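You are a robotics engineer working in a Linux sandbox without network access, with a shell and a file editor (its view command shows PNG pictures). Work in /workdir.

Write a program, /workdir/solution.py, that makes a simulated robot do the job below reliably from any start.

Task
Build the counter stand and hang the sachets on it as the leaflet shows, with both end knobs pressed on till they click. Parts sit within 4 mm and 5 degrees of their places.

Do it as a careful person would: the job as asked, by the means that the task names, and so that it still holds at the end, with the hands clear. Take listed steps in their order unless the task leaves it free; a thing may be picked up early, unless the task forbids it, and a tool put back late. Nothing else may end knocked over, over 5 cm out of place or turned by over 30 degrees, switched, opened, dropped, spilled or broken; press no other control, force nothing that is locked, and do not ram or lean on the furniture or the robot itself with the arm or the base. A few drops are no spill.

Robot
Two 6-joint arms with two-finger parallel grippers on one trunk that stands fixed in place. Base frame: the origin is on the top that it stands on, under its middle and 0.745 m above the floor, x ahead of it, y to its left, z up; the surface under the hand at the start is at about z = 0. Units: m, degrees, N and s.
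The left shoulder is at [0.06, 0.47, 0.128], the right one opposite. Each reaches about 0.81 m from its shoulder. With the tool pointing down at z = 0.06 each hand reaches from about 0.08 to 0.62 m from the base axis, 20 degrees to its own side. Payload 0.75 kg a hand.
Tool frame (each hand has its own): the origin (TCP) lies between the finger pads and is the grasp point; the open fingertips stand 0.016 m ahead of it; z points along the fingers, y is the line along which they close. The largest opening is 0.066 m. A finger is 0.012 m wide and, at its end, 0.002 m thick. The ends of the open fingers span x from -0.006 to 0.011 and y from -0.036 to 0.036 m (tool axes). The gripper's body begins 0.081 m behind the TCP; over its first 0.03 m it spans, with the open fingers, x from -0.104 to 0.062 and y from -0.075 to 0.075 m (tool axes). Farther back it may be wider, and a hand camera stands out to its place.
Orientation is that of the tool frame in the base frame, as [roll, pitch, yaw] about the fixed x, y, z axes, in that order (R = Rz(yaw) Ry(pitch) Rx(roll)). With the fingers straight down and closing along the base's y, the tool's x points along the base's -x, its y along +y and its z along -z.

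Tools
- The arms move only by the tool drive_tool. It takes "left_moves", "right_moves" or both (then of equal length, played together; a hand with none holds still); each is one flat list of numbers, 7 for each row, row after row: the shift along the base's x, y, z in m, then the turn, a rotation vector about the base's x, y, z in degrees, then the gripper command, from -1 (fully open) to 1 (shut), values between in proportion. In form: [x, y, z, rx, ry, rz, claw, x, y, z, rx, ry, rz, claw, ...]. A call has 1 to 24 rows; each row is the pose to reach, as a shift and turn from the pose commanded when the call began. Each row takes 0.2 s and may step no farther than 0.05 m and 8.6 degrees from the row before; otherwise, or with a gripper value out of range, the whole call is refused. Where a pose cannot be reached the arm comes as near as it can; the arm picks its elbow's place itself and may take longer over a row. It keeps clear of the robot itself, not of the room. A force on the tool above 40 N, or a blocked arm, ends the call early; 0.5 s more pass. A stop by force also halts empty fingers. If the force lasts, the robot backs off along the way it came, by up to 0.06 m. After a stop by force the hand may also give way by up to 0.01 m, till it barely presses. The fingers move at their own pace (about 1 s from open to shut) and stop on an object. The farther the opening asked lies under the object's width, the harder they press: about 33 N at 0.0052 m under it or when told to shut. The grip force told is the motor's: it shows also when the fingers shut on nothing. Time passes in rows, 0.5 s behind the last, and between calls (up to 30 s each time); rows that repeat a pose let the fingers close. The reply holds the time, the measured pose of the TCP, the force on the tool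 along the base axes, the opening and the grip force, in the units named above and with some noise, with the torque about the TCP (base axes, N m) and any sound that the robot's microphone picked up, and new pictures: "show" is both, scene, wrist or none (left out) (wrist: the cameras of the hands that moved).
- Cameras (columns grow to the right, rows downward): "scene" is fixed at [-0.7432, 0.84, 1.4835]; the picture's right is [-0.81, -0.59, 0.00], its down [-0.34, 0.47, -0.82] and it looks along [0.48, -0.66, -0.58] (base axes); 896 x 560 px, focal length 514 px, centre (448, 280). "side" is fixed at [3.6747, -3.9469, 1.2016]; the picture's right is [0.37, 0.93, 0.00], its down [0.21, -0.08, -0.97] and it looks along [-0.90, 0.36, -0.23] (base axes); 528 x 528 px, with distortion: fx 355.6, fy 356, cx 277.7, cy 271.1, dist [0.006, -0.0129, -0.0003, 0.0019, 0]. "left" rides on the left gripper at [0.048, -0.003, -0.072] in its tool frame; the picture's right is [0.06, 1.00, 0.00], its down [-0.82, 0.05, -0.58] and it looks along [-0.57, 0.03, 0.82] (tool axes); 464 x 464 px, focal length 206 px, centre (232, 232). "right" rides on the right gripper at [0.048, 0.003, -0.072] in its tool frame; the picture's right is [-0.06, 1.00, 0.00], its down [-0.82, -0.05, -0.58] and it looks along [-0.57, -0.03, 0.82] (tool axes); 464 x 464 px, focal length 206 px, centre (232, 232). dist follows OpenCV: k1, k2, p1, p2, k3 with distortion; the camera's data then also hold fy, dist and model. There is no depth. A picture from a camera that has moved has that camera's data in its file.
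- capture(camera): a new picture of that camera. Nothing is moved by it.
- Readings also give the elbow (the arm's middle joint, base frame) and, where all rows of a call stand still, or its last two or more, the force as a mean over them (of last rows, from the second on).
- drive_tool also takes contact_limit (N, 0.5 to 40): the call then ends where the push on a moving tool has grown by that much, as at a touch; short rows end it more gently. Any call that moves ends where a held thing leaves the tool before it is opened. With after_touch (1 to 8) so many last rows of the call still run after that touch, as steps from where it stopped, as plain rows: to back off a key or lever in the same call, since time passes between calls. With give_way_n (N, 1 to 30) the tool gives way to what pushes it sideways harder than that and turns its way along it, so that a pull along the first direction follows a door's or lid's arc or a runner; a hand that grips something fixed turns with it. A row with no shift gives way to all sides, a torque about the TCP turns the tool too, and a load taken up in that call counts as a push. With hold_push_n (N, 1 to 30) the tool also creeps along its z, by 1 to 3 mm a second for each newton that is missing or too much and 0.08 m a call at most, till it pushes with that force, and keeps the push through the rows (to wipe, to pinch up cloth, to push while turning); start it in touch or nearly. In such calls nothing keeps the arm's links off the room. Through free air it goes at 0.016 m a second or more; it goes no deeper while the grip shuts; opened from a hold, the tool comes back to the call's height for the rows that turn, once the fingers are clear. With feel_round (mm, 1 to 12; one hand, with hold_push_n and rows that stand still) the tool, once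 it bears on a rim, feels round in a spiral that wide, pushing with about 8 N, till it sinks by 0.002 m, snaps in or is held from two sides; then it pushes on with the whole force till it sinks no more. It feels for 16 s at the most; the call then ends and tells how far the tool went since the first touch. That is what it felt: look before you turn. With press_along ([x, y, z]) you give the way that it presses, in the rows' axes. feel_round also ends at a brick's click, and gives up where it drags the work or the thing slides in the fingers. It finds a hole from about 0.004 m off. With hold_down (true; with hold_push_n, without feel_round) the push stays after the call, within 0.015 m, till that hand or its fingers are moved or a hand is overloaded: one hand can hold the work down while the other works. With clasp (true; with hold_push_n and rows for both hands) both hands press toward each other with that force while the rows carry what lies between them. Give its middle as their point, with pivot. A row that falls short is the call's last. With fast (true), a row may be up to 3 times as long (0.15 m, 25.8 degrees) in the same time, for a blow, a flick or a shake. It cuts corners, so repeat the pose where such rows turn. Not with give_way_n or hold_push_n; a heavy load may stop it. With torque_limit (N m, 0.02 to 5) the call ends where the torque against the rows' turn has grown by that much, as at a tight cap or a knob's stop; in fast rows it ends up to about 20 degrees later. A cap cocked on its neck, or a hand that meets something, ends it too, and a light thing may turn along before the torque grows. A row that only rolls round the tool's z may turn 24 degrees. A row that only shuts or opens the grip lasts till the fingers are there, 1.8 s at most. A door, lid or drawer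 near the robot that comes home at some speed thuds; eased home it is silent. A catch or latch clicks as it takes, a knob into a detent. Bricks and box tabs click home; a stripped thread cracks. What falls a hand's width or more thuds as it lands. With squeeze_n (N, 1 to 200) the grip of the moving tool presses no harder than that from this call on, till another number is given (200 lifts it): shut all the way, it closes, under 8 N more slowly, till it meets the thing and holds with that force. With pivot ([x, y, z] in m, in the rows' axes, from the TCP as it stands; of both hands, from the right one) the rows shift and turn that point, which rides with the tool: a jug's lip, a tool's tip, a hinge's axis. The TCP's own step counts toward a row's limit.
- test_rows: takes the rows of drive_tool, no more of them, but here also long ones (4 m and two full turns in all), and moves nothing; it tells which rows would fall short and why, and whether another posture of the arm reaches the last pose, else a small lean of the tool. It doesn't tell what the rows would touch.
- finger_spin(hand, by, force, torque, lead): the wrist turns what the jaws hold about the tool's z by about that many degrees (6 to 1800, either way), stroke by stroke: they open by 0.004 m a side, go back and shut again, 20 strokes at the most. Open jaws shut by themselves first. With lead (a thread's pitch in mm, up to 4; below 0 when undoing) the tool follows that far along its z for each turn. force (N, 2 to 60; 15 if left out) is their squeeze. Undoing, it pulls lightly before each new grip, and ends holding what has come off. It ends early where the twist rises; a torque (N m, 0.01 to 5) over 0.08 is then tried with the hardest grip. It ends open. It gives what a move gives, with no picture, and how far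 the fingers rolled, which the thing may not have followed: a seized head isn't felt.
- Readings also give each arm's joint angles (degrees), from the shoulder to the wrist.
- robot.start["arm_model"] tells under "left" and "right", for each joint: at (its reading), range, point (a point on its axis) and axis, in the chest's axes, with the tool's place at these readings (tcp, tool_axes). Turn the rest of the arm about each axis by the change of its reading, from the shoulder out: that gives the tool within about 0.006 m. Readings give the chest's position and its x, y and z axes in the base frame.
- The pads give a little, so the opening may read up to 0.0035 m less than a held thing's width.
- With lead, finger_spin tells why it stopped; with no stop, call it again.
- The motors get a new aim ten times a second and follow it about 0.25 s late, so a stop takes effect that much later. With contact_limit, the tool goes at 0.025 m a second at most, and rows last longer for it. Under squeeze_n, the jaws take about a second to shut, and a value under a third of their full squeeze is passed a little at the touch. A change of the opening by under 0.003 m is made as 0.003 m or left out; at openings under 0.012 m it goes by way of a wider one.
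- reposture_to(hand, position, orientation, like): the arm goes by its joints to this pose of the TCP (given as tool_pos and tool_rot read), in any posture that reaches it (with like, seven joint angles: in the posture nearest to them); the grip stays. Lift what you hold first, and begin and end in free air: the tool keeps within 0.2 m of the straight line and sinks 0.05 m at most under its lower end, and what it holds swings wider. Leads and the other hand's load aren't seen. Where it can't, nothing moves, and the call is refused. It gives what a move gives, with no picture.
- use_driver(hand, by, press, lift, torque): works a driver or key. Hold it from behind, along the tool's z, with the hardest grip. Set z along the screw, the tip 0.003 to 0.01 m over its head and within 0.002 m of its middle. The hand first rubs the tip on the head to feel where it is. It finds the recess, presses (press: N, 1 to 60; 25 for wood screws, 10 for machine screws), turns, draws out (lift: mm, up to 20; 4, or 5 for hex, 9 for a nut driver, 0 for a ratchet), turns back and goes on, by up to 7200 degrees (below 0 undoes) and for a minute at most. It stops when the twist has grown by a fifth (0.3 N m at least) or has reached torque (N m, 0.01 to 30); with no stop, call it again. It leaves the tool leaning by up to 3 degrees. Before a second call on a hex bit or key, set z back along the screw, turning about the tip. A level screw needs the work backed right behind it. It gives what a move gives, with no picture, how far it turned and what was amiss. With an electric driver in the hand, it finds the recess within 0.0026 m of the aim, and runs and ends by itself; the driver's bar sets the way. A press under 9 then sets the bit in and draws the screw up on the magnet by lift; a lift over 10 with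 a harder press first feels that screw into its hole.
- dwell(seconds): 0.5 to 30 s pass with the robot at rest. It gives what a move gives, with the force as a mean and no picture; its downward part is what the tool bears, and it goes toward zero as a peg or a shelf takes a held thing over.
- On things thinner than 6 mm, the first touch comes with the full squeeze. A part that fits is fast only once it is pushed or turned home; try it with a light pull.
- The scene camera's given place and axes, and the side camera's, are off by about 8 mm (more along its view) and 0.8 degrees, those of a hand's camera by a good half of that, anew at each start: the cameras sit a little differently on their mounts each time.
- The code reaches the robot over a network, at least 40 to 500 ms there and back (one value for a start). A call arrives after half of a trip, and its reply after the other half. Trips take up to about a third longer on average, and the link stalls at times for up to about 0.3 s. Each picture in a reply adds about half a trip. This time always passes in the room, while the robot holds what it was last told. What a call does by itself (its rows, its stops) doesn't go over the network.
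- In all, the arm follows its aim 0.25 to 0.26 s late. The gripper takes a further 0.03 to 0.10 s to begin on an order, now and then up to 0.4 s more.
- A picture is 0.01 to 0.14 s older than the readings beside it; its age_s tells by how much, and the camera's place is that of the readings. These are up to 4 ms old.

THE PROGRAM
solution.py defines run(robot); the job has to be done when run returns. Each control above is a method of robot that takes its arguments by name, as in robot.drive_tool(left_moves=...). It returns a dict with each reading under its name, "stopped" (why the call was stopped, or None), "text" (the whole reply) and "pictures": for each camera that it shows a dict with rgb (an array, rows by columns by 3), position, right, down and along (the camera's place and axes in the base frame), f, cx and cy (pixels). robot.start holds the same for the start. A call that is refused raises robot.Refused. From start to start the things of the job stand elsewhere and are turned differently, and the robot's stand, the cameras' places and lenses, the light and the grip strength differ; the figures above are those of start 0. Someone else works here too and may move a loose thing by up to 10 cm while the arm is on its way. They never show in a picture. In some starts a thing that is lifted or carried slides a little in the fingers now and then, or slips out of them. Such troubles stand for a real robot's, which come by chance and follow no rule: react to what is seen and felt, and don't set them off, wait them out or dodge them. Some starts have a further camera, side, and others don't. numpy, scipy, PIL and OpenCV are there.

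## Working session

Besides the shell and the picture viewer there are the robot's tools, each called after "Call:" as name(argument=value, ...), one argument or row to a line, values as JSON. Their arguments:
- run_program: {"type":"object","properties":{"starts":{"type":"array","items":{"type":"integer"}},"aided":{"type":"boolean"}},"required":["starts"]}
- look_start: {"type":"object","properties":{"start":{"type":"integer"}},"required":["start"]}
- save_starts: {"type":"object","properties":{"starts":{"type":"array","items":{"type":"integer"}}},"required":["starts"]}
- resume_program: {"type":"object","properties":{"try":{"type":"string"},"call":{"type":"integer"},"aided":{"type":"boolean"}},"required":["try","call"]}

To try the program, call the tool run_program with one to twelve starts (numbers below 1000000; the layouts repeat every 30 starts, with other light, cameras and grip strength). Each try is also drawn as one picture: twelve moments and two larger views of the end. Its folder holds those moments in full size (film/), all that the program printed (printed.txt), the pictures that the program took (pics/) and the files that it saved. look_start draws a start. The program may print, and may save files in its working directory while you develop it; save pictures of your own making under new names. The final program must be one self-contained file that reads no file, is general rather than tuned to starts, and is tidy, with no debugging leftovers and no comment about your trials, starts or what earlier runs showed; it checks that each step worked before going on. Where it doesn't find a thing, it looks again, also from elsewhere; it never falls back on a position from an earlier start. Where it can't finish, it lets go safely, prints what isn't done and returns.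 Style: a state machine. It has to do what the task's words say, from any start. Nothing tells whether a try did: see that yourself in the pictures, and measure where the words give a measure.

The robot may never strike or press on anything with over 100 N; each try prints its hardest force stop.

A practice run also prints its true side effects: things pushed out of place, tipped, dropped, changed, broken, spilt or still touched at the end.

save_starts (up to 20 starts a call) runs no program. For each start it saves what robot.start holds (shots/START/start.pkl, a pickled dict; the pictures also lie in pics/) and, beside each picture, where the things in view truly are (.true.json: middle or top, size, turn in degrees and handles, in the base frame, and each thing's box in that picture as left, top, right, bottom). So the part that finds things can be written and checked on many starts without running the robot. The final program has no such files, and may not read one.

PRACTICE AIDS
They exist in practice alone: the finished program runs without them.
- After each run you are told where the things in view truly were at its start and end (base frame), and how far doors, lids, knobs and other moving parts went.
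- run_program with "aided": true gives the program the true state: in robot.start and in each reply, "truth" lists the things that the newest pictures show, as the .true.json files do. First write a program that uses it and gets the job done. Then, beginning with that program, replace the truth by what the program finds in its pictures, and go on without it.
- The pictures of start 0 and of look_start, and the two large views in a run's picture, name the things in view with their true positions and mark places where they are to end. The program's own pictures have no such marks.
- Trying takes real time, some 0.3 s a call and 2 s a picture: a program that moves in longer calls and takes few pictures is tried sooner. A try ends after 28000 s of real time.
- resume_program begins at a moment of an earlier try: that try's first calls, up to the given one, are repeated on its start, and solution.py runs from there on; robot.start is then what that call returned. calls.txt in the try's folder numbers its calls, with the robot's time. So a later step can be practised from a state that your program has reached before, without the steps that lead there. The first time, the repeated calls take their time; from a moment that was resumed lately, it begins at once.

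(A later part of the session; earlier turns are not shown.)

```bash
cd /workdir; cat src/65_plan.py
```

```text
# ----------------------------------------------------------------------------
# Planning: which hand takes what by which grasp, and from where to look.
# ----------------------------------------------------------------------------
Carry = namedtuple("Carry", "cost hand thing grasp stance goal place")      # no place: to be parked at the goal
Swing = namedtuple("Swing", "cost y path later hand grasp")     # the pin at y takes the foot along the path
Shove = namedtuple("Shove", "cost hand thing tools press goal")     # the tool poses: entry, start, end and exit
SHOVE_GAP = 8 * MM      # between the fingertips
SHOVE_AXES = hand_axes(*np.radians(box(range(0, 360, 30), (0, 25, 45, 62), (0, 180))).T)
FOOT_PIVOT = np.array([35, 125]) * MM       # the foot turns about this point of the end that is not pulled
STAND_X = 0.27      # where the line of pins is to be, so that both arms reach all of the stand


def other_hand(hand):
    return HANDS[1 - HANDS.index(hand)]


def cheapest(plans):
    return min((plan for plan in plans if plan and plan.cost < np.inf), key=lambda plan: plan.cost, default=None)


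def lies_on(upper, lower):
    return not upper.upright and upper.middle[2] > lower.middle[2] and np.sum(covered([upper]) & covered([lower])) > 10


def best_ends(room, grasps, poses, shifts):
    """For each grasp, the cost of the best of a thing's poses and that pose; the hand passes the shifts."""
    if not grasps:
        return np.zeros(0), poses[:0]
    tools = poses[None] @ np.array([grasp.G for grasp in grasps])[:, None]
    backs = np.einsum("pij,gj->gpi", poses[:, :3, :3], np.array([grasp.back for grasp in grasps]))
    ways = np.stack([shifted(tools, 0 * backs + shift) for shift in (np.zeros(3), *shifts(backs))], 2)
    costs = np.array([room.costs(way, grasp.opening) for way, grasp in zip(ways, grasps)])
    return costs.min(1), poses[costs.argmin(1)]


class Planner:
    def __init__(self, bench):
        self.bench, self.arms, self.failures = bench, bench.rig.arms, []

    def pick_ends(self, room, shape, T):
        return best_ends(room, grasps_of(shape, T), stances(shape, T), lambda back: (HOVER / 2 * EZ, (HOVER + 0.005) * EZ))

    def put_ends(self, room, grasps, shape, goal, ready):
        return best_ends(room, grasps, stances(shape, goal), lambda back: (ready / 2, ready, HOVER / 2 * back, HOVER * back))

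    def mistrust(self, hand, thing, grasp):
        """What a grasp costs the more for having failed again and again."""
        return 2 * max(sum((c.hand, c.thing) == (hand, thing) and np.allclose(c.grasp.G, grasp.G) for c in self.failures) - 1, 0)

    def joined(self, hand, thing, grasps, picks, puts, place):
        costs = picks[0] + puts[0] + [grasp.cost + self.mistrust(hand, thing, grasp) for grasp in grasps]
        if len(costs):
            k = costs.argmin()
            return Carry(costs[k], hand, thing, grasps[k], picks[1][k], puts[1][k], place)

    def place_ends(self, room, grasps, place):
        short = place.entry[-1][-1] * any(underhand(place.shape, grasp) for grasp in grasps)
        seat = place.seat() @ pose(short)
        return self.put_ends(room, grasps, place.shape, seat, seat[:3, :3] @ (place.ready - short))

    def direct(self, thing, place):
        """The best way to take a thing straight to its place."""
        if thing.shape in (SACHET, KNOB) and not thing.upright:
            return None
        grasps, plans = grasps_of(thing.shape, thing.T), []
        for hand in HANDS:
            room = self.bench.room(hand, without=[thing])
            picks = self.pick_ends(room, thing.shape, thing.T)
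            if np.isfinite(picks[0]).any():
                plans.append(self.joined(hand, thing, grasps, picks, self.place_ends(room, grasps, place), place))
        return cheapest(plans)

    def parking_poses(self, thing, tilt, keep_out, near):
        """For free spots on the bench top, the best first, the poses in which a thing can rest there."""
        bench, shape = self.bench, thing.shape
        taken = covered([other for other in bench.known() if other is not thing]) | ~bench.where | keep_out
        clear = ndimage.distance_transform_edt(np.pad(~taken, 1))[1:-1, 1:-1] * CELL
        worth = 1 + 8 * np.minimum(clear, 0.06) - norm(SPOTS - near[:2]) - 3 * np.maximum(SPOTS[..., 0] - 0.42, 0)
        yaws = np.arange(0, 360 / shape.symmetry if shape.symmetry else 1, 45) if tilt == 0 else np.arange(0, 360, 45)
        spots = SPOTS[clear > 0.026]
        for i in peaks(worth[clear > 0.026], spots, 40, 0.035):
            poses = [flat_pose(*spots[i], 0, yaw * DEG) @ resting(shape, tilt) for yaw in yaws]
            yield [T for T in poses if on_map(clear, apply(T, shape.cloud[::4])).min() > 0.014]

    def parking(self, thing, place=None, keep_out=False):
        """The best way to stand a thing where it can be taken again; failing that, to lay it where it can be stood up."""
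        shape = thing.shape
        rooms = {hand: self.bench.room(hand, without=[thing]) for hand in HANDS}
        holder = next((arm for arm in self.arms.values() if arm.held is thing), None)
        if holder:
            grasps, picks = [holder.grasp._replace(G=inv(holder.grip))], {holder.hand: (np.zeros(1), thing.T[None])}
        else:
            grasps = grasps_of(shape, thing.T)
            picks = {hand: self.pick_ends(rooms[hand], shape, thing.T) for hand in HANDS}
        picks = {hand: ends for hand, ends in picks.items() if np.isfinite(ends[0]).any()}
        near = place.seat()[:3, 3] - 0.15 * EX if place else thing.middle
        for tilt in RESTS[shape] if grasps and grasps[0].lying else [0]:
            later = grasps_of(shape, resting(shape, tilt))
            if tilt and shape is not HEADER:
                onward = dict.fromkeys(HANDS, np.array([0 if grasp.G[2, 2] < -0.6 else np.inf for grasp in later]))
            else:
                onward = {hand: np.array([grasp.cost for grasp in later])
                          + (self.place_ends(rooms[hand], later, place)[0] if place else 0) for hand in HANDS}
            takers, plans = [hand for hand in HANDS if np.isfinite(onward[hand]).any()], []
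            for rank, goals in enumerate(self.parking_poses(thing, tilt, keep_out, near) if picks and takers else []):
                for goal in goals:
                    first = cheapest(self.joined(hand, thing, grasps, picks[hand],
                                                 self.put_ends(rooms[hand], grasps, shape, goal, HOVER * EZ), None) for hand in picks)
                    if first:
                        then = min((self.pick_ends(rooms[hand], shape, goal)[0] + onward[hand]).min() for hand in takers)
                        plans.append(first._replace(cost=first.cost + then + 0.1 * rank))
                if cheapest(plans) and 0.1 * rank + 1.5 > cheapest(plans).cost:
                    break
            if cheapest(plans):
                return cheapest(plans)
        return None

    def next_move(self, places, vacant):
        """The next carry or shove toward filling the vacant places of one step, the farthest reach first."""
        loose = [thing for thing in self.bench.loose(places) if not thing.lost]

        def candidates(place):
            twin = [p for p in places if p is not place and p.thing is None and (p.shape, p.colour) == (place.shape, place.colour)]
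            things = [thing for thing in loose if place.takes(thing)]
            things = [thing for thing in things if place.way_out(thing)] or things
            here, there = [apply(places[0].thing.T, (0, p.y, 0))[1] for p in (place, (twin or [place])[0])]
            return sorted(things, key=lambda thing: (thing.middle[1] - here) ** 2 - 1.01 * bool(twin) * (thing.middle[1] - there) ** 2)

        def reach(place):
            return min([norm(place.seat()[:3, 3] - SHOULDER["left" if thing.middle[1] > 0 else "right"])
                        for thing in candidates(place)[:1]], default=0)

        for place in sorted(vacant, key=reach, reverse=True):
            for thing in candidates(place):
                carry = cheapest(self.parking(other, keep_out=covered([thing], 0.05)) for other in loose if lies_on(other, thing))
                if carry:
                    return carry
                carry = self.direct(thing, place)
                if not carry or carry.cost > 4:
                    relay = self.parking(thing, place)
                    carry = cheapest([carry, relay and relay._replace(cost=relay.cost + 2 + 3 * thing.parked)])
                if carry:
                    return carry
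        for thing in candidates(vacant[0]):
            carry = self.clearing(thing.cloud(), [other for other in loose if other is not thing], covered([thing], 0.08))
            move = carry or thing.shoves < 5 and not vacant[0].way_out(thing) and self.shove(thing)
            if move:
                return move
        for thing in candidates(vacant[0]):
            thing.lost = True
        raise Trouble("no way was found to do %s" % vacant[0])

    def clearing(self, points, things, keep_out):
        """A carry that takes the nearest of the things away from the points."""
        tree = cKDTree(points)
        for distance, _, thing in sorted((tree.query(thing.cloud()[::5])[0].min(), k, thing) for k, thing in enumerate(things)):
            carry = distance < 0.08 and self.parking(thing, keep_out=keep_out)
            if carry:
                return carry
        return None

    def shifts(self, thing, rooms):
        """The shifts for which a thing has room on the bench, each with how hard it then is to take, the best first."""
        bench, cloud, ground = self.bench, thing.cloud()[::2], ground_map(self.bench.things)
        others = cKDTree(np.vstack([other.cloud() for other in bench.present() if other is not thing]))
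        shifts = []
        for way in axis_rot(2, yaw_of(thing.T[:3, 1]) + np.arange(12) * 30 * DEG) @ EX:
            points = cloud + np.arange(10)[:, None, None] * 0.01 * way
            jams = np.sum((others.query(points + 3 * MM * EZ)[0] < 2.5 * MM) | (points[..., 2] < on_map(ground, points) - 3 * MM)
                          | ~on_map(bench.where | REAR, points), 1)
            for steps in (3, 6, 9):
                if jams[:steps + 1].max() <= jams[0] + 0.03 * len(cloud):
                    drop = on_map(ground, cloud).max() - on_map(ground, points[steps]).max()
                    goal = shifted(thing.T, 0.01 * steps * way - drop * EZ)
                    take = min(self.pick_ends(room, thing.shape, goal)[0].min(initial=9) for room in rooms)
                    above = apply(goal, thing.shape.middle) + np.outer((0.03, 0.08), EZ)
                    shifts.append((take - 30 * np.minimum(rooms[0].tree.query(above)[0], 0.07).sum() + 0.1 * steps, 0.01 * steps * way, goal))
        return sorted(shifts, key=lambda shift: shift[0])

    def shove(self, thing):
        """The best way to push a thing out of a tight spot with the fingertips, or to drag a lying sachet by pressing on it."""
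        rooms, cloud = {hand: self.bench.room(hand, without=[thing]) for hand in HANDS}, thing.cloud()
        around = {hand: self.bench.room(hand) for hand in HANDS}
        flat = thing.shape is SACHET and not thing.upright
        tops = [np.r_[point[:2], cloud[norm((cloud - point)[:, :2]) < 8 * MM, 2].max() - MM]
                for point in apply(thing.T, np.outer((15, 35, 55), EZ) * MM) if flat]
        low, back = on_map(ground_map(self.bench.things), cloud).max() + 4 * MM, -HOVER * SHOVE_AXES[..., 2]
        plans = []
        for cost, shift, goal in self.shifts(thing, list(rooms.values())):
            if cheapest(plans) and cheapest(plans).cost < cost + 1.5:
                break
            way = unit(shift)
            line = cloud[np.abs((cloud - thing.middle) @ np.cross(EZ, way)) < 9 * MM] - thing.middle
            behind = np.r_[(thing.middle + ((line @ way).min() - 14 * MM) * way)[:2], low]
            for (tip, press), hand in itertools.product([(top, True) for top in tops] + [(behind, False)], HANDS):
                start = pose(tip + 5 * MM * np.abs(SHOVE_AXES[:, 2, :1]) * EZ - SHOVE_AXES @ (FINGER_X, 0, FINGER_TIP), SHOVE_AXES)
                end = shifted(start, shift + 8 * MM * way * (not press))
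                tools = np.stack([shifted(start, back), start, end, shifted(end, back)], 1)
                inward = np.stack([shifted(start, share * back + 6 * MM * EZ * press) for share in (1, 0.4, 0)], 1)
                along = np.concatenate([tools, shifted(start, shift / 2)[:, None]], 1)
                costs = rooms[hand].costs(along, SHOVE_GAP) + around[hand].costs(inward, SHOVE_GAP, 2 * MM)
                plans.append(Shove(cost + costs.min() / 2 + (not press) * flat, hand, thing, tools[costs.argmin()], press, goal))
        return cheapest(plans)

    def walks(self, foot, count=12000):
        """Ways to walk the foot to its place, swinging one pin after the other: the best for each way to begin."""
        bench, rng, yaw = self.bench, np.random.default_rng(0), yaw_of(foot.T[:3, 0])
        turn = wrap(math.pi - yaw)
        stops = rng.uniform(min(0, turn) - 0.5, max(0, turn) + 0.5, (count, 5))
        stops[np.arange(5) >= rng.integers(0, 5, (count, 1))] = turn
        swings = np.diff(stops, prepend=0)
        sides = np.repeat(rng.choice((-1, 1), (count, 1)) * (-1) ** np.arange(5), 6, 1)
        ahead = np.exp(1j * (yaw + np.cumsum(np.repeat(swings / 6, 6, 1), 1)))
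        origins = complex(*foot.T[:2, 3]) - np.cumsum(
            (FOOT_PIVOT[0] - 1j * sides * FOOT_PIVOT[1]) * np.diff(ahead, prepend=np.exp(1j * yaw)), 1)

        def nearest(taken, points):
            free = (ndimage.distance_transform_edt(~taken) - ndimage.distance_transform_edt(taken)) * CELL
            return on_map(free, np.stack([points.real, points.imag, 0 * points.real], -1))

        walls = (covered([thing for thing in bench.things if thing.shape is TRAY]) | ~bench.where
                 | covered([thing for thing in bench.present() if thing.upright and thing is not foot], 0.008))
        tall = covered([thing for thing in bench.present() if thing.cloud()[:, 2].max() > 0.05]) | ROBOT_FEET
        pins = origins + 1j * sides * PIN_Y * ahead
        reach = np.min([np.abs(pins - complex(*shoulder[:2])) for shoulder in SHOULDER.values()], 0)
        rim = np.min([nearest(walls, origins + complex(x, y) * ahead) for x, y, _ in
                      box(FOOT.corners[:, 0].min() + np.array([0, 0.12]), np.linspace(-0.13, 0.13, 7), [0])], 0)
        strains = (40 * np.maximum(0.012 - rim, 0) + 6 * np.maximum(0.06 - nearest(tall, pins), 0)
                   + 12 * np.maximum(reach - 0.6, 0)) * np.repeat(swings != 0, 6, 1)
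        costs = (np.sum(np.abs(swings) + 0.7 * (swings != 0), 1) + strains.sum(1)
                 + 1200 * (origins[:, -1].real - STAND_X) ** 2 + 8 * np.abs(origins[:, -1].imag) + 9 * (np.abs(swings[:, 0]) < 6 * DEG))
        walks = []
        for side, way in itertools.product((-1, 1), (-1, 1)):
            k = np.argmin(costs + 99 * ((sides[:, 0] != side) | (swings[:, 0] * way < 0)))
            angles = np.linspace(0, swings[k, 0], int(abs(swings[k, 0]) / (5 * DEG)) + 2)
            pivot = apply(foot.T, (FOOT_PIVOT[0], -sides[k, 0] * FOOT_PIVOT[1], 0))
            path = np.array([turned(flat_pose(*foot.T[:2, 3], 0, yaw), axis_rot(2, a), pivot) for a in angles])
            later = [flat_pose(p.real, p.imag, 0, np.angle(h)) for p, h in zip(origins[k], ahead[k])]
            walks.append(Swing(costs[k], sides[k, 0] * PIN_Y, path, later, None, None))
        return sorted(walks, key=lambda walk: walk.cost)

    def swing(self, foot, walk):
        """The hand and the grasp on the pin, its pads square to the pull, for as much of a walk's first swing as can be."""
        grasps = [grasp._replace(G=shifted(grasp.G, walk.y * EY)) for grasp in STANDING_GRASPS[FOOT]]
        tools = walk.path[None] @ np.array([grasp.G for grasp in grasps])[:, None]
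        left = np.linspace(1, 0, len(walk.path))
        plans = []
        for hand, arm in self.arms.items():
            room = self.bench.room(hand, without=[foot])
            low, high = (room.costs(shifted(tools, rise * EZ)[:, :, None], grasps[0].opening, 0.025, 7 * MM) for rise in (0, HOVER))
            low[:, 1:][~(np.abs(np.diff(arm.model.rough_joints(tools), axis=1)).max(-1) < 30 * DEG)] = np.inf
            costs = np.maximum(np.maximum.accumulate(low, 1), np.maximum(high, high[:, :1]))
            costs = 0.3 * (costs + [[grasp.cost + 4 * grasp.G[1, 1] ** 2] for grasp in grasps]) + (left > 0) + 2 * left
            costs[:, :min(3, len(left) - 1)] = np.inf
            k, end = np.unravel_index(costs.argmin(), costs.shape)
            plans.append(walk._replace(cost=walk.cost + costs[k, end], path=walk.path[:end + 1], hand=hand, grasp=grasps[k]))
        return cheapest(plans)

    def vantage(self, hand, target, points, room, screens=(), unlike=(), distance=0.17, pitch=30 * DEG):
        """Joints, the best first, from which the hand's camera faces the target and sees the points.

        It should look from another side than along the `unlike` directions."""
        arm, mount = self.arms[hand], self.arms[hand].model.mount()
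        far, down, around, roll = (a.ravel() for a in np.meshgrid(
            distance * np.array([0.85, 1.05, 1.3, 1.6]), np.radians([12, 25, 38, 52, 68]),
            np.arange(24) * 15 * DEG, np.arange(8) * 45 * DEG))
        axes = axis_rot(2, around) @ axis_rot(1, math.pi / 2 + down) @ axis_rot(2, roll)
        sights, R = axes[..., 2], axes @ axis_rot(1, 14 * DEG)
        eyes = target - far[:, None] * sights
        tools = pose(eyes - R @ mount[:3, 3], R)
        q = arm.model.rough_joints(tools)
        cost = (strain(q) + 3 * np.log(far / distance) ** 2 + 4 * (far - distance) + 2 * (down - pitch) ** 2
                + 0.12 * np.nan_to_num(np.abs(q - arm.q)).sum(1))
        for sight in unlike:
            cost = cost + 2 * (sights @ sight) ** 4
        order = [k for k in np.argsort(cost)[:600] if cost[k] < np.inf]
        gaps = room.gaps(q[order], arm.opening) if order else []
        plans = []
        for k, clearance in [(k, clearance) for k, clearance in zip(order, gaps) if clearance > 0.018][:150]:
            ahead = apply(inv(tools[k] @ mount), points)
            unseen = ((np.abs(ahead[:, :2]).max(1) > ahead[:, 2]) | pierced(eyes[k], points, list(screens), 0.9)
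                      | pierced(eyes[k], points, finger_planes(tools[k], arm.opening)))
            plans.append((cost[k] + 3.5 * unseen.mean() + 30 * max(0.035 - clearance, 0), k))
        goals = []
        for _, k in sorted(plans):
            if len(goals) < 6 and all(np.abs(q[k] - goal)[:3].max() > 6 * DEG for goal in goals):
                goals.append(q[k])
        return goals
```

```bash
cd /workdir; cat src/70_bench.py src/60_room.py
```

```text
# ----------------------------------------------------------------------------
# The bench: what is known about the things on it, and the looks that tell it.
# ----------------------------------------------------------------------------
SURVEY = (      # the left hand's x, y, z, yaw, lean and roll; the right hand mirrors them
    (0.19, 0.14, 0.28, -70, 10, -90), (0.37, 0.19, 0.29, 80, 5, 0), (0.37, 0.14, 0.3, 80, -15, 0),
    (0.19, 0.27, 0.29, 30, 30, 0), (0.25, 0.34, 0.29, 60, 35, 0), (0.29, 0.49, 0.27, -10, 45, -70),
    (0.23, 0.19, 0.27, -80, 35, 0), (0.37, 0.24, 0.27, -110, -15, 0), (0.26, 0.55, 0.28, -110, -15, 0),
    (0.35, 0.55, 0.3, -30, 0, 70), (0.36, 0.49, 0.29, -90, 30, 20), (0.27, 0.55, 0.3, -60, 30, 0))
FOUND = {TRAY: 0.1, FOOT: 0.27, RAIL: 0.27, HEADER: 0.27, SACHET: 0.21, POST: 0.34, KNOB: 0.27}      # least scores of new finds
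SEEN = 0.25         # the least score of a thing that is seen again where it was expected


def survey_joints(hand, x, y, z, yaw, lean, roll):
    side = np.sign(SHOULDER[hand][1])
    return ik(hand, pose((x, side * y, z), hand_axes(side * yaw * DEG, lean * DEG, side * roll * DEG)))


def fixtures(where, points):
    """A cloud over the robot's own body and over whatever stands around the worktop."""
    around = ndimage.binary_erosion(~where, iterations=2, border_value=1) & ~ROBOT_FEET
    depth = ndimage.distance_transform_edt(around) * CELL
    height = np.minimum(0.05 + depth, 0.1)
    tall = points[on_map(around & (depth > 0.02), points) & (points[:, 2] > 0.05) & (points[:, 2] < 0.4)
                  & (norm(points[:, :2] - (0.5, 0)) < 0.6) & (np.abs(points[:, 0] - 0.55) < 0.2)]
    if len(tall) >= 8:
        terms, keep = np.column_stack([tall[:, :2], np.ones(len(tall))]), slice(None)
        for _ in range(5):
            slope = np.linalg.lstsq(terms[keep], tall[keep, 2], rcond=None)[0]
            miss = np.abs(terms @ slope - tall[:, 2])
            keep = miss < 2.5 * np.median(miss) + MM
        board = cKDTree(tall[keep, :2]).query(SPOTS)[0] < 0.16
        height = np.where(board, np.clip(SPOTS @ slope[:2] + slope[2] + 0.015, 0.015, 0.3), height)
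    shown = around & (depth < 0.2) & (np.indices(depth.shape).sum(0) % 2 == 0)
    clouds = [np.column_stack([SPOTS[shown], height[shown]])]
    clouds += [np.column_stack([SPOTS[shown & (depth < 0.01)], share * height[shown & (depth < 0.01)]]) for share in (0.4, 0.7)]
    clouds += [Shape.skin(piece) for piece in ROBOT_BODY]
    return thinned(np.vstack(clouds), 8 * MM)


def grip_freedom(thing, tool, loose):
    """How a held thing may sit otherwise than believed: mostly it slides and turns between the pads."""
    x, y, z = tool[:3, :3].T
    lever, firm = thing.middle - tool[:3, 3], 0.3 + 0.3 * loose
    shifts = [np.r_[way, 0, 0, 0] for way in (2 * MM * loose * x, 1.5 * MM * firm * y, 2 * MM * loose * z)]
    turns = [np.r_[np.cross(way, lever), way] for way in (1.5 * DEG * firm * x, 2.5 * DEG * loose * y, 1.5 * DEG * firm * z)]
    return np.column_stack(shifts + turns)


def seat_freedom(shape, loose):
    """How a part may sit on the stand otherwise than believed."""
    turn = {FOOT: 0, RAIL: 0.3, HEADER: 0.3, SACHET: 6}.get(shape, 0)
    return freedom(MM, 0.4 * MM, (3 if shape is SACHET else 0.4) * DEG, turn * DEG) * max(loose, 0.6)


class Bench:
    def __init__(self, rig):
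        self.rig, self.things = rig, []
        self.views = []     # of the bench since a thing was last moved
        self.gains = dict.fromkeys(HANDS, np.ones(3, np.float32))
        self.where = ~ROBOT_FEET
        self.fixtures = fixtures(self.where, np.zeros((0, 3)))

    def loose(self, places):
        placed = [place.thing for place in places]
        return [thing for thing in solids(self.things) if thing not in placed]

    def present(self):
        return [thing for thing in solids(self.things) if not thing.lost]

    def room(self, hand, without=(), extra=(), floor=0.0):
        held = [arm.held for arm in self.rig.arms.values()]
        clouds = [thing.cloud() for thing in self.present() if thing not in [*without, *held]]
        return Room(self.rig.arms[hand], [self.fixtures, *clouds, *extra], np.maximum(ground_map(self.things), floor))

    def view(self, hand, picture):
        arm, other = self.rig.arms[hand], self.rig.arms[other_hand(hand)]
        view = View(arm.model, picture, arm.width)
        view.screens = hand_planes(other.tool, other.width) + MAST_PLANES
        balance(view, self.gains[hand])
        return view

    def look(self, hand):
        view = self.view(hand, self.rig.call("capture", camera=hand)["pictures"][hand])
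        self.rig.arms[hand].q = view.q
        return view

    def survey(self):
        """Looks over the bench with both hands, calibrates the arms on the pictures and finds the kit."""
        rig, views, mounts = self.rig, [], {hand: [] for hand in HANDS}
        rig.follow(paced({hand: [arm.q, survey_joints(hand, 0.28, 0.22, 0.29, 0, 0, 0)] for hand, arm in rig.arms.items()}, FAST))
        for hand in HANDS:
            rig.synchronise(hand)
        for stop in SURVEY:
            reply = rig.follow(paced({hand: [arm.q, survey_joints(hand, *stop)] for hand, arm in rig.arms.items()}, FAST), show="wrist")
            for hand in HANDS:
                mounts[hand].append(inv(read_tool(reply, hand)) @ read_camera(reply["pictures"][hand]))
                views.append(self.view(hand, reply["pictures"][hand]))
        for hand, arm in rig.arms.items():
            M = np.array(mounts[hand])
            arm.model.nominal_mount = pose(M[:, :3, 3].mean(0), Rotation.from_matrix(M[:, :3, :3]).mean().as_matrix())
        self.study(views)

    def study(self, views):
        for view in views:
            view.place()
        bundle = Bundle({hand: arm.model for hand, arm in self.rig.arms.items()}, views)
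        for scale in (30, 10, 4, 2, 1, 0.7, 0.7):
            bundle.step(scale)
        for view in views:
            view.gain = np.ones(3, np.float32)
        for hand in HANDS:
            self.gains[hand] = WOOD / np.median(np.vstack([wood_samples(view, 1) for view in views if view.hand == hand]), 0)
        for view in views:
            balance(view, self.gains[view.hand])
        self.things = [Thing(shape, colour, np.eye(4)) for shape, colour, count in KIT for _ in range(count)]
        for thing in self.things:
            thing.lost, thing.searches = True, 1
        self.find(views, [thing for thing in self.things if thing.shape in (TRAY, FOOT, RAIL)], ~ROBOT_FEET)
        refine(bundle, self.known(), 3)
        self.where = worktop(Votes(views), self.known())
        self.find(views, self.lost(), self.where)
        refine(bundle, self.known(), 3)
        self.things = [thing for thing in self.things if not (thing.lost and thing.shape is TRAY)]
        self.fixtures, self.views = fixtures(self.where, bundle.sure_points()), views

    def known(self):
        return [thing for thing in self.things if not thing.lost]

    def lost(self):
        return [thing for thing in self.things if thing.lost]

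    def find(self, views, wanted, where, upon=None):
        """Looks for lost things in the views, also in front of the thing `upon` which they may lie."""
        votes = None
        for (shape, colour), group in itertools.groupby(wanted, lambda thing: (thing.shape, thing.colour)):
            group = list(group)
            if votes is None or shape is POST:
                votes = Votes(views, [thing for thing in self.known() if thing is not upon])
            for thing, (score, found) in zip(group, detect(votes, shape, colour, len(group), self.known(), where)):
                LOG("find", thing, score, found.middle / MM, angle(found.T[:3, 2], EZ) / DEG)  #dev
                if score > FOUND[shape]:
                    thing.T, thing.lost, thing.searches = found.T, False, 0

    def review(self, views, loose):
        """Checks in new views that the loose things are where they were, and looks for those that are not."""
        self.views, doubted = self.views[len(views) - 40:] + views, []
        self.follow_bases(views)
        for thing in loose:
            chosen = [] if thing.lost else best_views(thing, views)
            if len(chosen) > 2 and not self.sight(thing, chosen, loose_freedom(thing.shape, 0.6, 0.5)):
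                doubted.append(thing)
        for thing in doubted:
            thing.lost = True
        self.find(self.views, self.lost(), self.where | REAR)
        for foot in [thing for thing in self.known() if thing.shape is FOOT]:
            self.find(self.views, self.lost(), (self.where | REAR) & covered([foot], 0.07), foot)
        for thing in doubted:
            thing.lost = False
        for thing in self.lost():
            chosen = best_views(thing, views) if plausible(thing, self.where | REAR, ground_map(self.things)) else []
            if len(chosen) > 2 and self.sight(thing, chosen, loose_freedom(thing.shape, 0.6, 0.5), least=0.4):
                thing.lost, thing.searches = False, 0

    def follow_bases(self, views):
        """Finds the trays and the foot anew; what stood on one that was moved has gone with it."""
        votes = Votes(views)
        finds = [found for shape, colour, count in KIT[:2] for _, found in detect(votes, shape, colour, count, [], self.where)]
        for base, found in itertools.product(self.known(), finds):
            chosen = best_views(found, views) if found.shape is base.shape else []
            if norm(found.middle - base.middle) < 0.13 and len(chosen) > 2:
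                there = found.T if found.T[:3, 0] @ base.T[:3, 0] > 0 else end_for_end(base.shape, found.T)
                old, new = (fit(base, T, chosen, loose_freedom(base.shape, 0.5, 0.3), self.present(), False) for T in (base.T, there))
                LOG("base", base, old.score, new.score, (new.T - base.T)[:3, 3] / MM)  #dev
                if new.score > max(old.score + 0.15, 0.45):
                    before, after = (flat_pose(*T[:2, 3], 0, yaw_of(T[:3, 0])) for T in (base.T, new.T))
                    under = covered([base])
                    for thing in [thing for thing in self.things if on_map(under, thing.middle)]:
                        thing.T = after @ inv(before) @ thing.T
                    self.where = self.where | covered([base]) & ~ROBOT_FEET

    def sight(self, thing, views, free, search=True, least=SEEN, slides=()):
        """Fits a thing where it is expected, or where it fits clearly better after a slide along its y; tells whether it is there."""
        fits = [fit(thing, thing.T @ pose(slide * EY), views, free, self.present(), search) for slide in (0, *slides)]
        result = max(fits, key=lambda f: f.score * f.count / (f.count + 15) + 0.07 * (f is fits[0]))
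        match = paint_match(thing, result.T, views, self.present())
        LOG("sight", thing, result.score, result.count, match, (apply(result.T, thing.shape.middle) - thing.middle) / MM, angle(result.T[:3, 2], EZ) / DEG)  #dev
        seen = (result.score > least and result.count >= (8 if thing.shape is KNOB else 12) and match > 0.15
                and (thing.shape not in (RAIL, HEADER) or ends_match(thing, result.T, views, self.present())))
        if seen:
            thing.T = result.T
        return seen

    def align(self, views, stand, apart, target, reach):
        """Sets right, by all views at once: the stand, its parts `apart`, each arm's bias and the first hand's grip.

        Tells which of these were seen.  All twists are about the target."""
        arms = [self.rig.arms[view.hand] for view in views]
        held, tool = arms[0].held, views[0].tool
        sigmas = {"stand": freedom(2 * MM * reach, 0, 0, 0.5 * DEG * reach)}
        sigmas.update({arm: freedom(1.5 * MM, 1.5 * MM, 0.4 * DEG, 0.4 * DEG) for arm in arms})
        sigmas.update({thing: recentred(thing.T[:3, 3], target) @ seat_freedom(thing.shape, reach) for thing in apart})
        if held:
            held.T = tool @ arms[0].grip
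            sigmas[held] = recentred(held.middle, target) @ grip_freedom(held, tool, reach)
        F = {key: np.hstack([sigma * (other is key) for other, sigma in sigmas.items()]) for key in sigmas}
        base = Group([thing for thing in stand if thing not in apart], target)
        bodies = [("stand", base, np.eye(4), view, arm.bias, F[arm] + F["stand"]) for view, arm in zip(views, arms)]
        bodies += [(thing, thing, thing.T, view, arm.bias, F[arm] + F["stand"] + F[thing]) for thing in apart for view, arm in zip(views, arms)]
        bodies += [(held, held, held.T, view, arm.bias @ inv(arms[0].bias), F[arm] - F[arms[0]] + F[held])
                   for view, arm in zip(views[::-1], arms[::-1]) if held]
        orders = (bodies, bodies[::-1]) if reach > 0.5 else [bodies]
        _, x, seen = max((self.weigh(order, target, reach) for order in orders), key=lambda outcome: outcome[0])
        for view, arm in zip(views, arms):
            arm.bias = nudged(np.eye(4), F[arm] @ x, target)
            view.carry(inv(arm.bias))
        for thing in dict.fromkeys(stand + apart):
            thing.T = nudged(thing.T, (F["stand"] + F.get(thing, 0)) @ x, target)
        if held:
            arms[0].grip = inv(tool) @ spun_like(held.shape, nudged(held.T, F[held] @ x, target), held.T)
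            held.T = views[0].tool @ arms[0].grip
        LOG("  aligned", *[v for key in F for v in (getattr(key, "hand", key), (F[key] @ x)[:3] / MM)])  #dev
        return seen

    def weigh(self, bodies, target, reach):
        """Fits the bodies one by one, each near where those before put it: how well all fits, the unknowns, what was seen."""
        sightings, seen, merit, worth, count = [], set(), {}, 0.0, bodies[0][-1].shape[1]
        x, spread = fused(sightings, count)
        for key, body, T, view, bias, slopes in bodies:
            middle = apply(T, body.shape.middle)
            slopes = recentred(target, middle) @ slopes
            U, S, _ = np.linalg.svd(slopes @ spread @ slopes.T + freedom(0.7 * MM, 0.7 * MM, 0.2 * DEG, 0.2 * DEG) ** 2)
            guess = nudged(T, slopes @ x, middle) if sightings and reach > 0.5 else bias @ T
            free = U * np.sqrt(S) * min(1, 0.2 + reach)
            result = fit(body, guess, [view], free, self.present(), search=reach > 0.5)
            odd = norm(np.linalg.solve(free, twist_of(result.T @ inv(guess), middle)))
            LOG("  saw", view.hand[0], key, result.score, result.count, twist_of(result.T @ inv(T), target)[:3] / MM, odd)  #dev
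            merit[key] = merit.get(key, 0) + (result.score - SEEN) * result.count
            if result.score > SEEN + 0.03 * max(odd - 3, 0) and result.count >= 8:
                seen.add(key)
                worth += (result.score - SEEN) * min(result.count, 60)
                sightings.append((slopes, twist_of(result.T @ inv(T), middle), result.rows * min(2, math.sqrt(60 / result.count))))
                x, spread = fused(sightings, count)
        LOG("  saw worth", worth, x @ x)  #dev
        return worth - 0.25 * x @ x, x, {key for key in seen if merit[key] > 0}

    def measure_grip(self, arm):
        """Looks how the thing sits in a hand and tells whether it does; a knob or a sachet that is edge on shows little."""
        thing, view = arm.held, self.look(arm.hand)
        tool, clear = view.tool, thing.shape not in (SACHET, KNOB) or arm.grasp.lying
        thing.T = tool @ arm.grip
        seen = any(self.sight(thing, [view], grip_freedom(thing, tool, loose), clear) for loose in ((1.0, 3.0) if clear else [0.3]))
        arm.grip = inv(tool) @ spun_like(thing.shape, thing.T, tool @ arm.grip)
        thing.T = tool @ arm.grip
        SHOT(self, [view], thing.middle)  #dev
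        return seen or thing.shape in (SACHET, KNOB)
# ----------------------------------------------------------------------------
# Keeping clear.  An arm is a set of balls, everything else a cloud of points.
# ----------------------------------------------------------------------------
def finger_balls():
    """Balls (x, y, z, radius) of the finger on the +y side, its pad at y = 0."""
    heights, halves, thicknesses = np.array(FINGER[::-1], float).T
    balls = []
    for z in (13.5, 8, 2, -5, -13, -23, -35, -50, -67):
        half, radius = np.interp(z, heights, halves), max(np.interp(z, heights, thicknesses) / 2, 1.5)
        balls += [(FINGER_X / MM + x, radius, z, radius) for x in np.linspace(radius - half, half - radius, 3)]
    return np.array(balls) * MM


FINGER_BALLS = finger_balls()
BODY_BALLS = np.array([(x, y, -90, 18) for x in (-9, 9) for y in np.linspace(-62, 62, 7)]
                      + [(x, 0, -120, 33) for x in (-5, -30, -55, -77, -98)]
                      + [(x, 0, -86, 19) for x in (32, 50)]
                      + [(0, 0, z, 46) for z in (-160, -185, -210)]) * MM
LINK_RADIUS = 0.045
ROAM = np.array([30, 30, 30, 25, 30, 40]) * DEG     # how far a random path may stray beyond its ends
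SPHERE = unit(box(*[(-1, 0, 1)] * 3)[np.arange(27) != 13])
ROBOT_BODY = [rod((0, 0, 0), (0, 0, 0.09), 0.05), rod((0, 0, 0.09), (-0.16, 0, 0.58), 0.03),
              *[rod(shoulder * (1, 1, 0), shoulder + 0.012 * EZ, 0.062) for shoulder in SHOULDER.values()],
              *[box((-0.04, 0.162), (side * 0.368, side * 0.66), (0, 0.092)) for side in (1, -1)]]     # what the arms won't enter
MAST_PLANES = [hull_planes(piece) for piece in ROBOT_BODY[:2]]


def hand_balls(opening):
    finger = FINGER_BALLS + (0, opening / 2, 0, 0)
    return np.vstack([finger, finger * (1, -1, 1, 1), BODY_BALLS])


def arm_balls(arm, q, opening, laden):
    """Centres and radii of the balls of an arm at a stack of joint vectors."""
    balls = hand_balls(opening)
    if laden and arm.held:
        points = apply(arm.grip, thinned(arm.held.shape.cloud, 12 * MM))
        balls = np.vstack([balls, np.column_stack([points, np.full(len(points), 2 * MM)])])
    elbow, wrist, tool = arm.model.limbs(q)
    along = np.linspace(0, 1, 7)[:, None]
    links = np.concatenate([elbow[:, None] + along * (wrist - elbow)[:, None],
                            elbow[:, None] + along[1:3] * (SHOULDER[arm.hand] - elbow)[:, None]], 1)
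    centres = balls[:, :3] @ tool[:, :3, :3].swapaxes(1, 2) + tool[:, None, :3, 3]
    return np.concatenate([centres, links], 1), np.r_[balls[:, 3], np.full(links.shape[1], LINK_RADIUS)]


def arm_cloud(arm, q, opening):
    centres, radii = arm_balls(arm, np.atleast_2d(q), opening, True)
    return thinned((centres[:, :, None] + (radii[:, None, None] + 5 * MM) * SPHERE).reshape(-1, 3), 5 * MM)


def strain(q):
    """How awkward postures are; infinite out of reach."""
    room = np.minimum(q - JOINT_LOW, JOINT_HIGH - q)
    cost = (np.sum(np.maximum(1 - room / (22 * DEG), 0) ** 2, -1) + 2 * np.maximum(1 - q[..., 4] / (30 * DEG), 0) ** 2
            + 0.12 * q[..., 3] ** 2 + 0.04 * q[..., 5] ** 2)
    return np.where((room.min(-1) > 2 * DEG) & (q[..., 4] > 10 * DEG), cost, np.inf)


class Room:
    """What one arm has to keep clear of."""
    FAR = 0.09

    def __init__(self, arm, clouds, ground=np.full(ROBOT_FEET.shape, -1.0)):
        self.arm, self.ground, self.tree = arm, ground, cKDTree(np.vstack(clouds), balanced_tree=False)

    def gaps(self, q, opening, laden=False):
        """The least clearance of the arm at each of a stack of joint vectors."""
        centres, radii = arm_balls(self.arm, q, opening, laden)
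        near = np.minimum(self.tree.query(centres, eps=0.1, distance_upper_bound=self.FAR)[0], self.FAR)
        above = centres[..., 2] - on_map(self.ground, centres) + 6 * MM
        return (np.minimum(near, above) - radii).min(-1)

    def costs(self, tools, opening, wanted=7 * MM, least=0.0):
        """How ill the hand fits each row of tool poses; infinite where it does not."""
        q = self.arm.model.rough_joints(tools)
        cost = strain(q).max(-1)
        fits = np.isfinite(cost) & (np.ptp(q, axis=-2).max(-1) < 150 * DEG)
        gaps = np.zeros(cost.shape)
        if fits.any():
            gaps[fits] = self.gaps(q[fits].reshape(-1, 6), opening).reshape(-1, q.shape[-2]).min(1)
        return np.where(gaps > least, cost + 3 * np.maximum(1 - gaps / wanted, 0) ** 2, np.inf)

    def exits(self, q, opening):
        """Straight ways out from a posture, each with the clearance at its end."""
        T = self.arm.model.tool(q)
        home = unit((SHOULDER[self.arm.hand] - T[:3, 3]) * (1, 1, 0))
        found = [(q[None], self.gaps(q[None], opening, True)[0])]
        for way in (EZ, unit(EZ + home), -T[:3, 2], unit(0.4 * EZ + home), unit(0.5 * EZ - EX)):
            path = self.arm.model.joints(pose(T[:3, 3] + np.outer(np.arange(21) * 0.01, way), T[:3, :3]))
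            path = path[:np.argmin(np.r_[True, np.isfinite(strain(path[1:])), False])]
            path[0] = q
            gaps = self.gaps(path, opening, True)
            free = np.minimum.accumulate(gaps) > min(gaps[0] - 2 * MM, 8 * MM)
            found += [(path[:n + 1], gaps[n]) for n in (3, 6, 10, 15, 20) if n < len(path) and free[n]]
        return found

    def reach(self, a, b, opening, margin):
        """How far the joints can go from a straight toward b."""
        path = divided([a, b], 2.5 * DEG)
        for first in range(1, len(path), 6):
            blocked = self.gaps(path[first:first + 6], opening, True) <= margin
            if blocked.any():
                return path[first + blocked.argmax() - 1]
        return b

    def grown(self, starts, goals, opening, margin):
        """The corners of a clear path from one of the starts to one of the goals, found by two random trees."""
        ends, draw = np.array([*starts, *goals, rest_joints(self.arm)]), np.random.default_rng(0)
        low = np.maximum(ends.min(0) - ROAM, np.minimum(ends.min(0), JOINT_LOW + (0, 0, 0, 0, 130 * DEG, 0)))
        high = np.minimum(ends.max(0) + ROAM, np.maximum(ends.max(0), JOINT_HIGH - (0, 0, 30 * DEG, 0, 10 * DEG, 0)))
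        trees = [[[q] for q in starts], [[q] for q in goals]]       # each node is the list of corners from its root
        for turn in range(500):
            aim, tips = draw.uniform(low, high), {}
            for side in (turn % 2, 1 - turn % 2):
                branch = trees[side][joint_length(np.array([node[-1] for node in trees[side]]), aim).argmin()]
                tip = self.reach(branch[-1], aim, opening, margin)
                tips[side], met, aim = branch + [tip], tip is aim, tip
                if joint_length(branch[-1], tip) > 4 * DEG:
                    trees[side].append(tips[side])
            if met:
                corners = tips[0] + tips[1][-2::-1]
                kept = [0]
                while kept[-1] < len(corners) - 1:
                    kept.append(next(k for k in range(len(corners) - 1, kept[-1], -1) if k == kept[-1] + 1
                                     or self.reach(corners[kept[-1]], corners[k], opening, margin) is corners[k]))
                return np.array(corners)[kept]
        return None

    def route(self, start, goal, opening, thorough=True):
        """Joint paths, each with its clearance, that lead one after the other to the goal; None if there are none."""
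        def lifted(q, by):
            return np.clip(q + by * DEG * np.array([0, -1, 0.3, 0, 0.5, 0]), JOINT_LOW, JOINT_HIGH)

        def legs(out, corners, back):
            parts = [out, *np.stack([corners[:-1], corners[1:]], 1), back[::-1]]
            return [(part, self.gaps(divided(part, 4 * DEG), opening, True).min()) for part in parts if len(part) > 1]

        ways, rest = [], rest_joints(self.arm)
        exits = self.exits(start, opening), self.exits(goal, opening)
        for (out, out_gap), (back, back_gap) in itertools.product(*exits):
            a, b = out[-1], back[-1]
            for via in ([], [lifted((a + b) / 2, 15)], [lifted(a, 20), lifted(b, 20)], [rest], [lifted(rest, 20)]):
                corners = np.array([a, *via, b])
                cost = joint_length(corners[:-1], corners[1:]).sum() + 0.03 * (len(out) + len(back)) + 0.2 * len(via)
                ways.append((cost, min(out_gap, back_gap), out, corners, back))
        ways.sort(key=lambda way: way[0])
        for margin in (0.028, 0.018, 0.009, 0.005)[:3 + thorough]:
            for _, _, out, corners, back in [way for way in ways if way[1] > margin][:100]:
                path = divided(corners, 2.5 * DEG)
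                if all(self.gaps(part, opening, True).min() > margin for part in (path[::5], path)):
                    return legs(out, corners, back)
            roots = [{path[-1].tobytes(): path for path, clearance in side if clearance > margin} for side in exits]
            if thorough and margin < 0.02 and all(roots):
                corners = self.grown(*([path[-1] for path in side.values()] for side in roots), opening, margin)
                if corners is not None:
                    return legs(roots[0][corners[0].tobytes()], corners, roots[1][corners[-1].tobytes()])
        return None


def joint_length(a, b):
    return np.abs(b - a) @ (1, 1, 1, 0.4, 0.5, 0.3)


def rest_joints(arm):
    side = np.sign(SHOULDER[arm.hand][1])
    return ik(arm.hand, pose((0.26, 0.4 * side, 0.28), hand_axes(-20 * DEG * side)))
```

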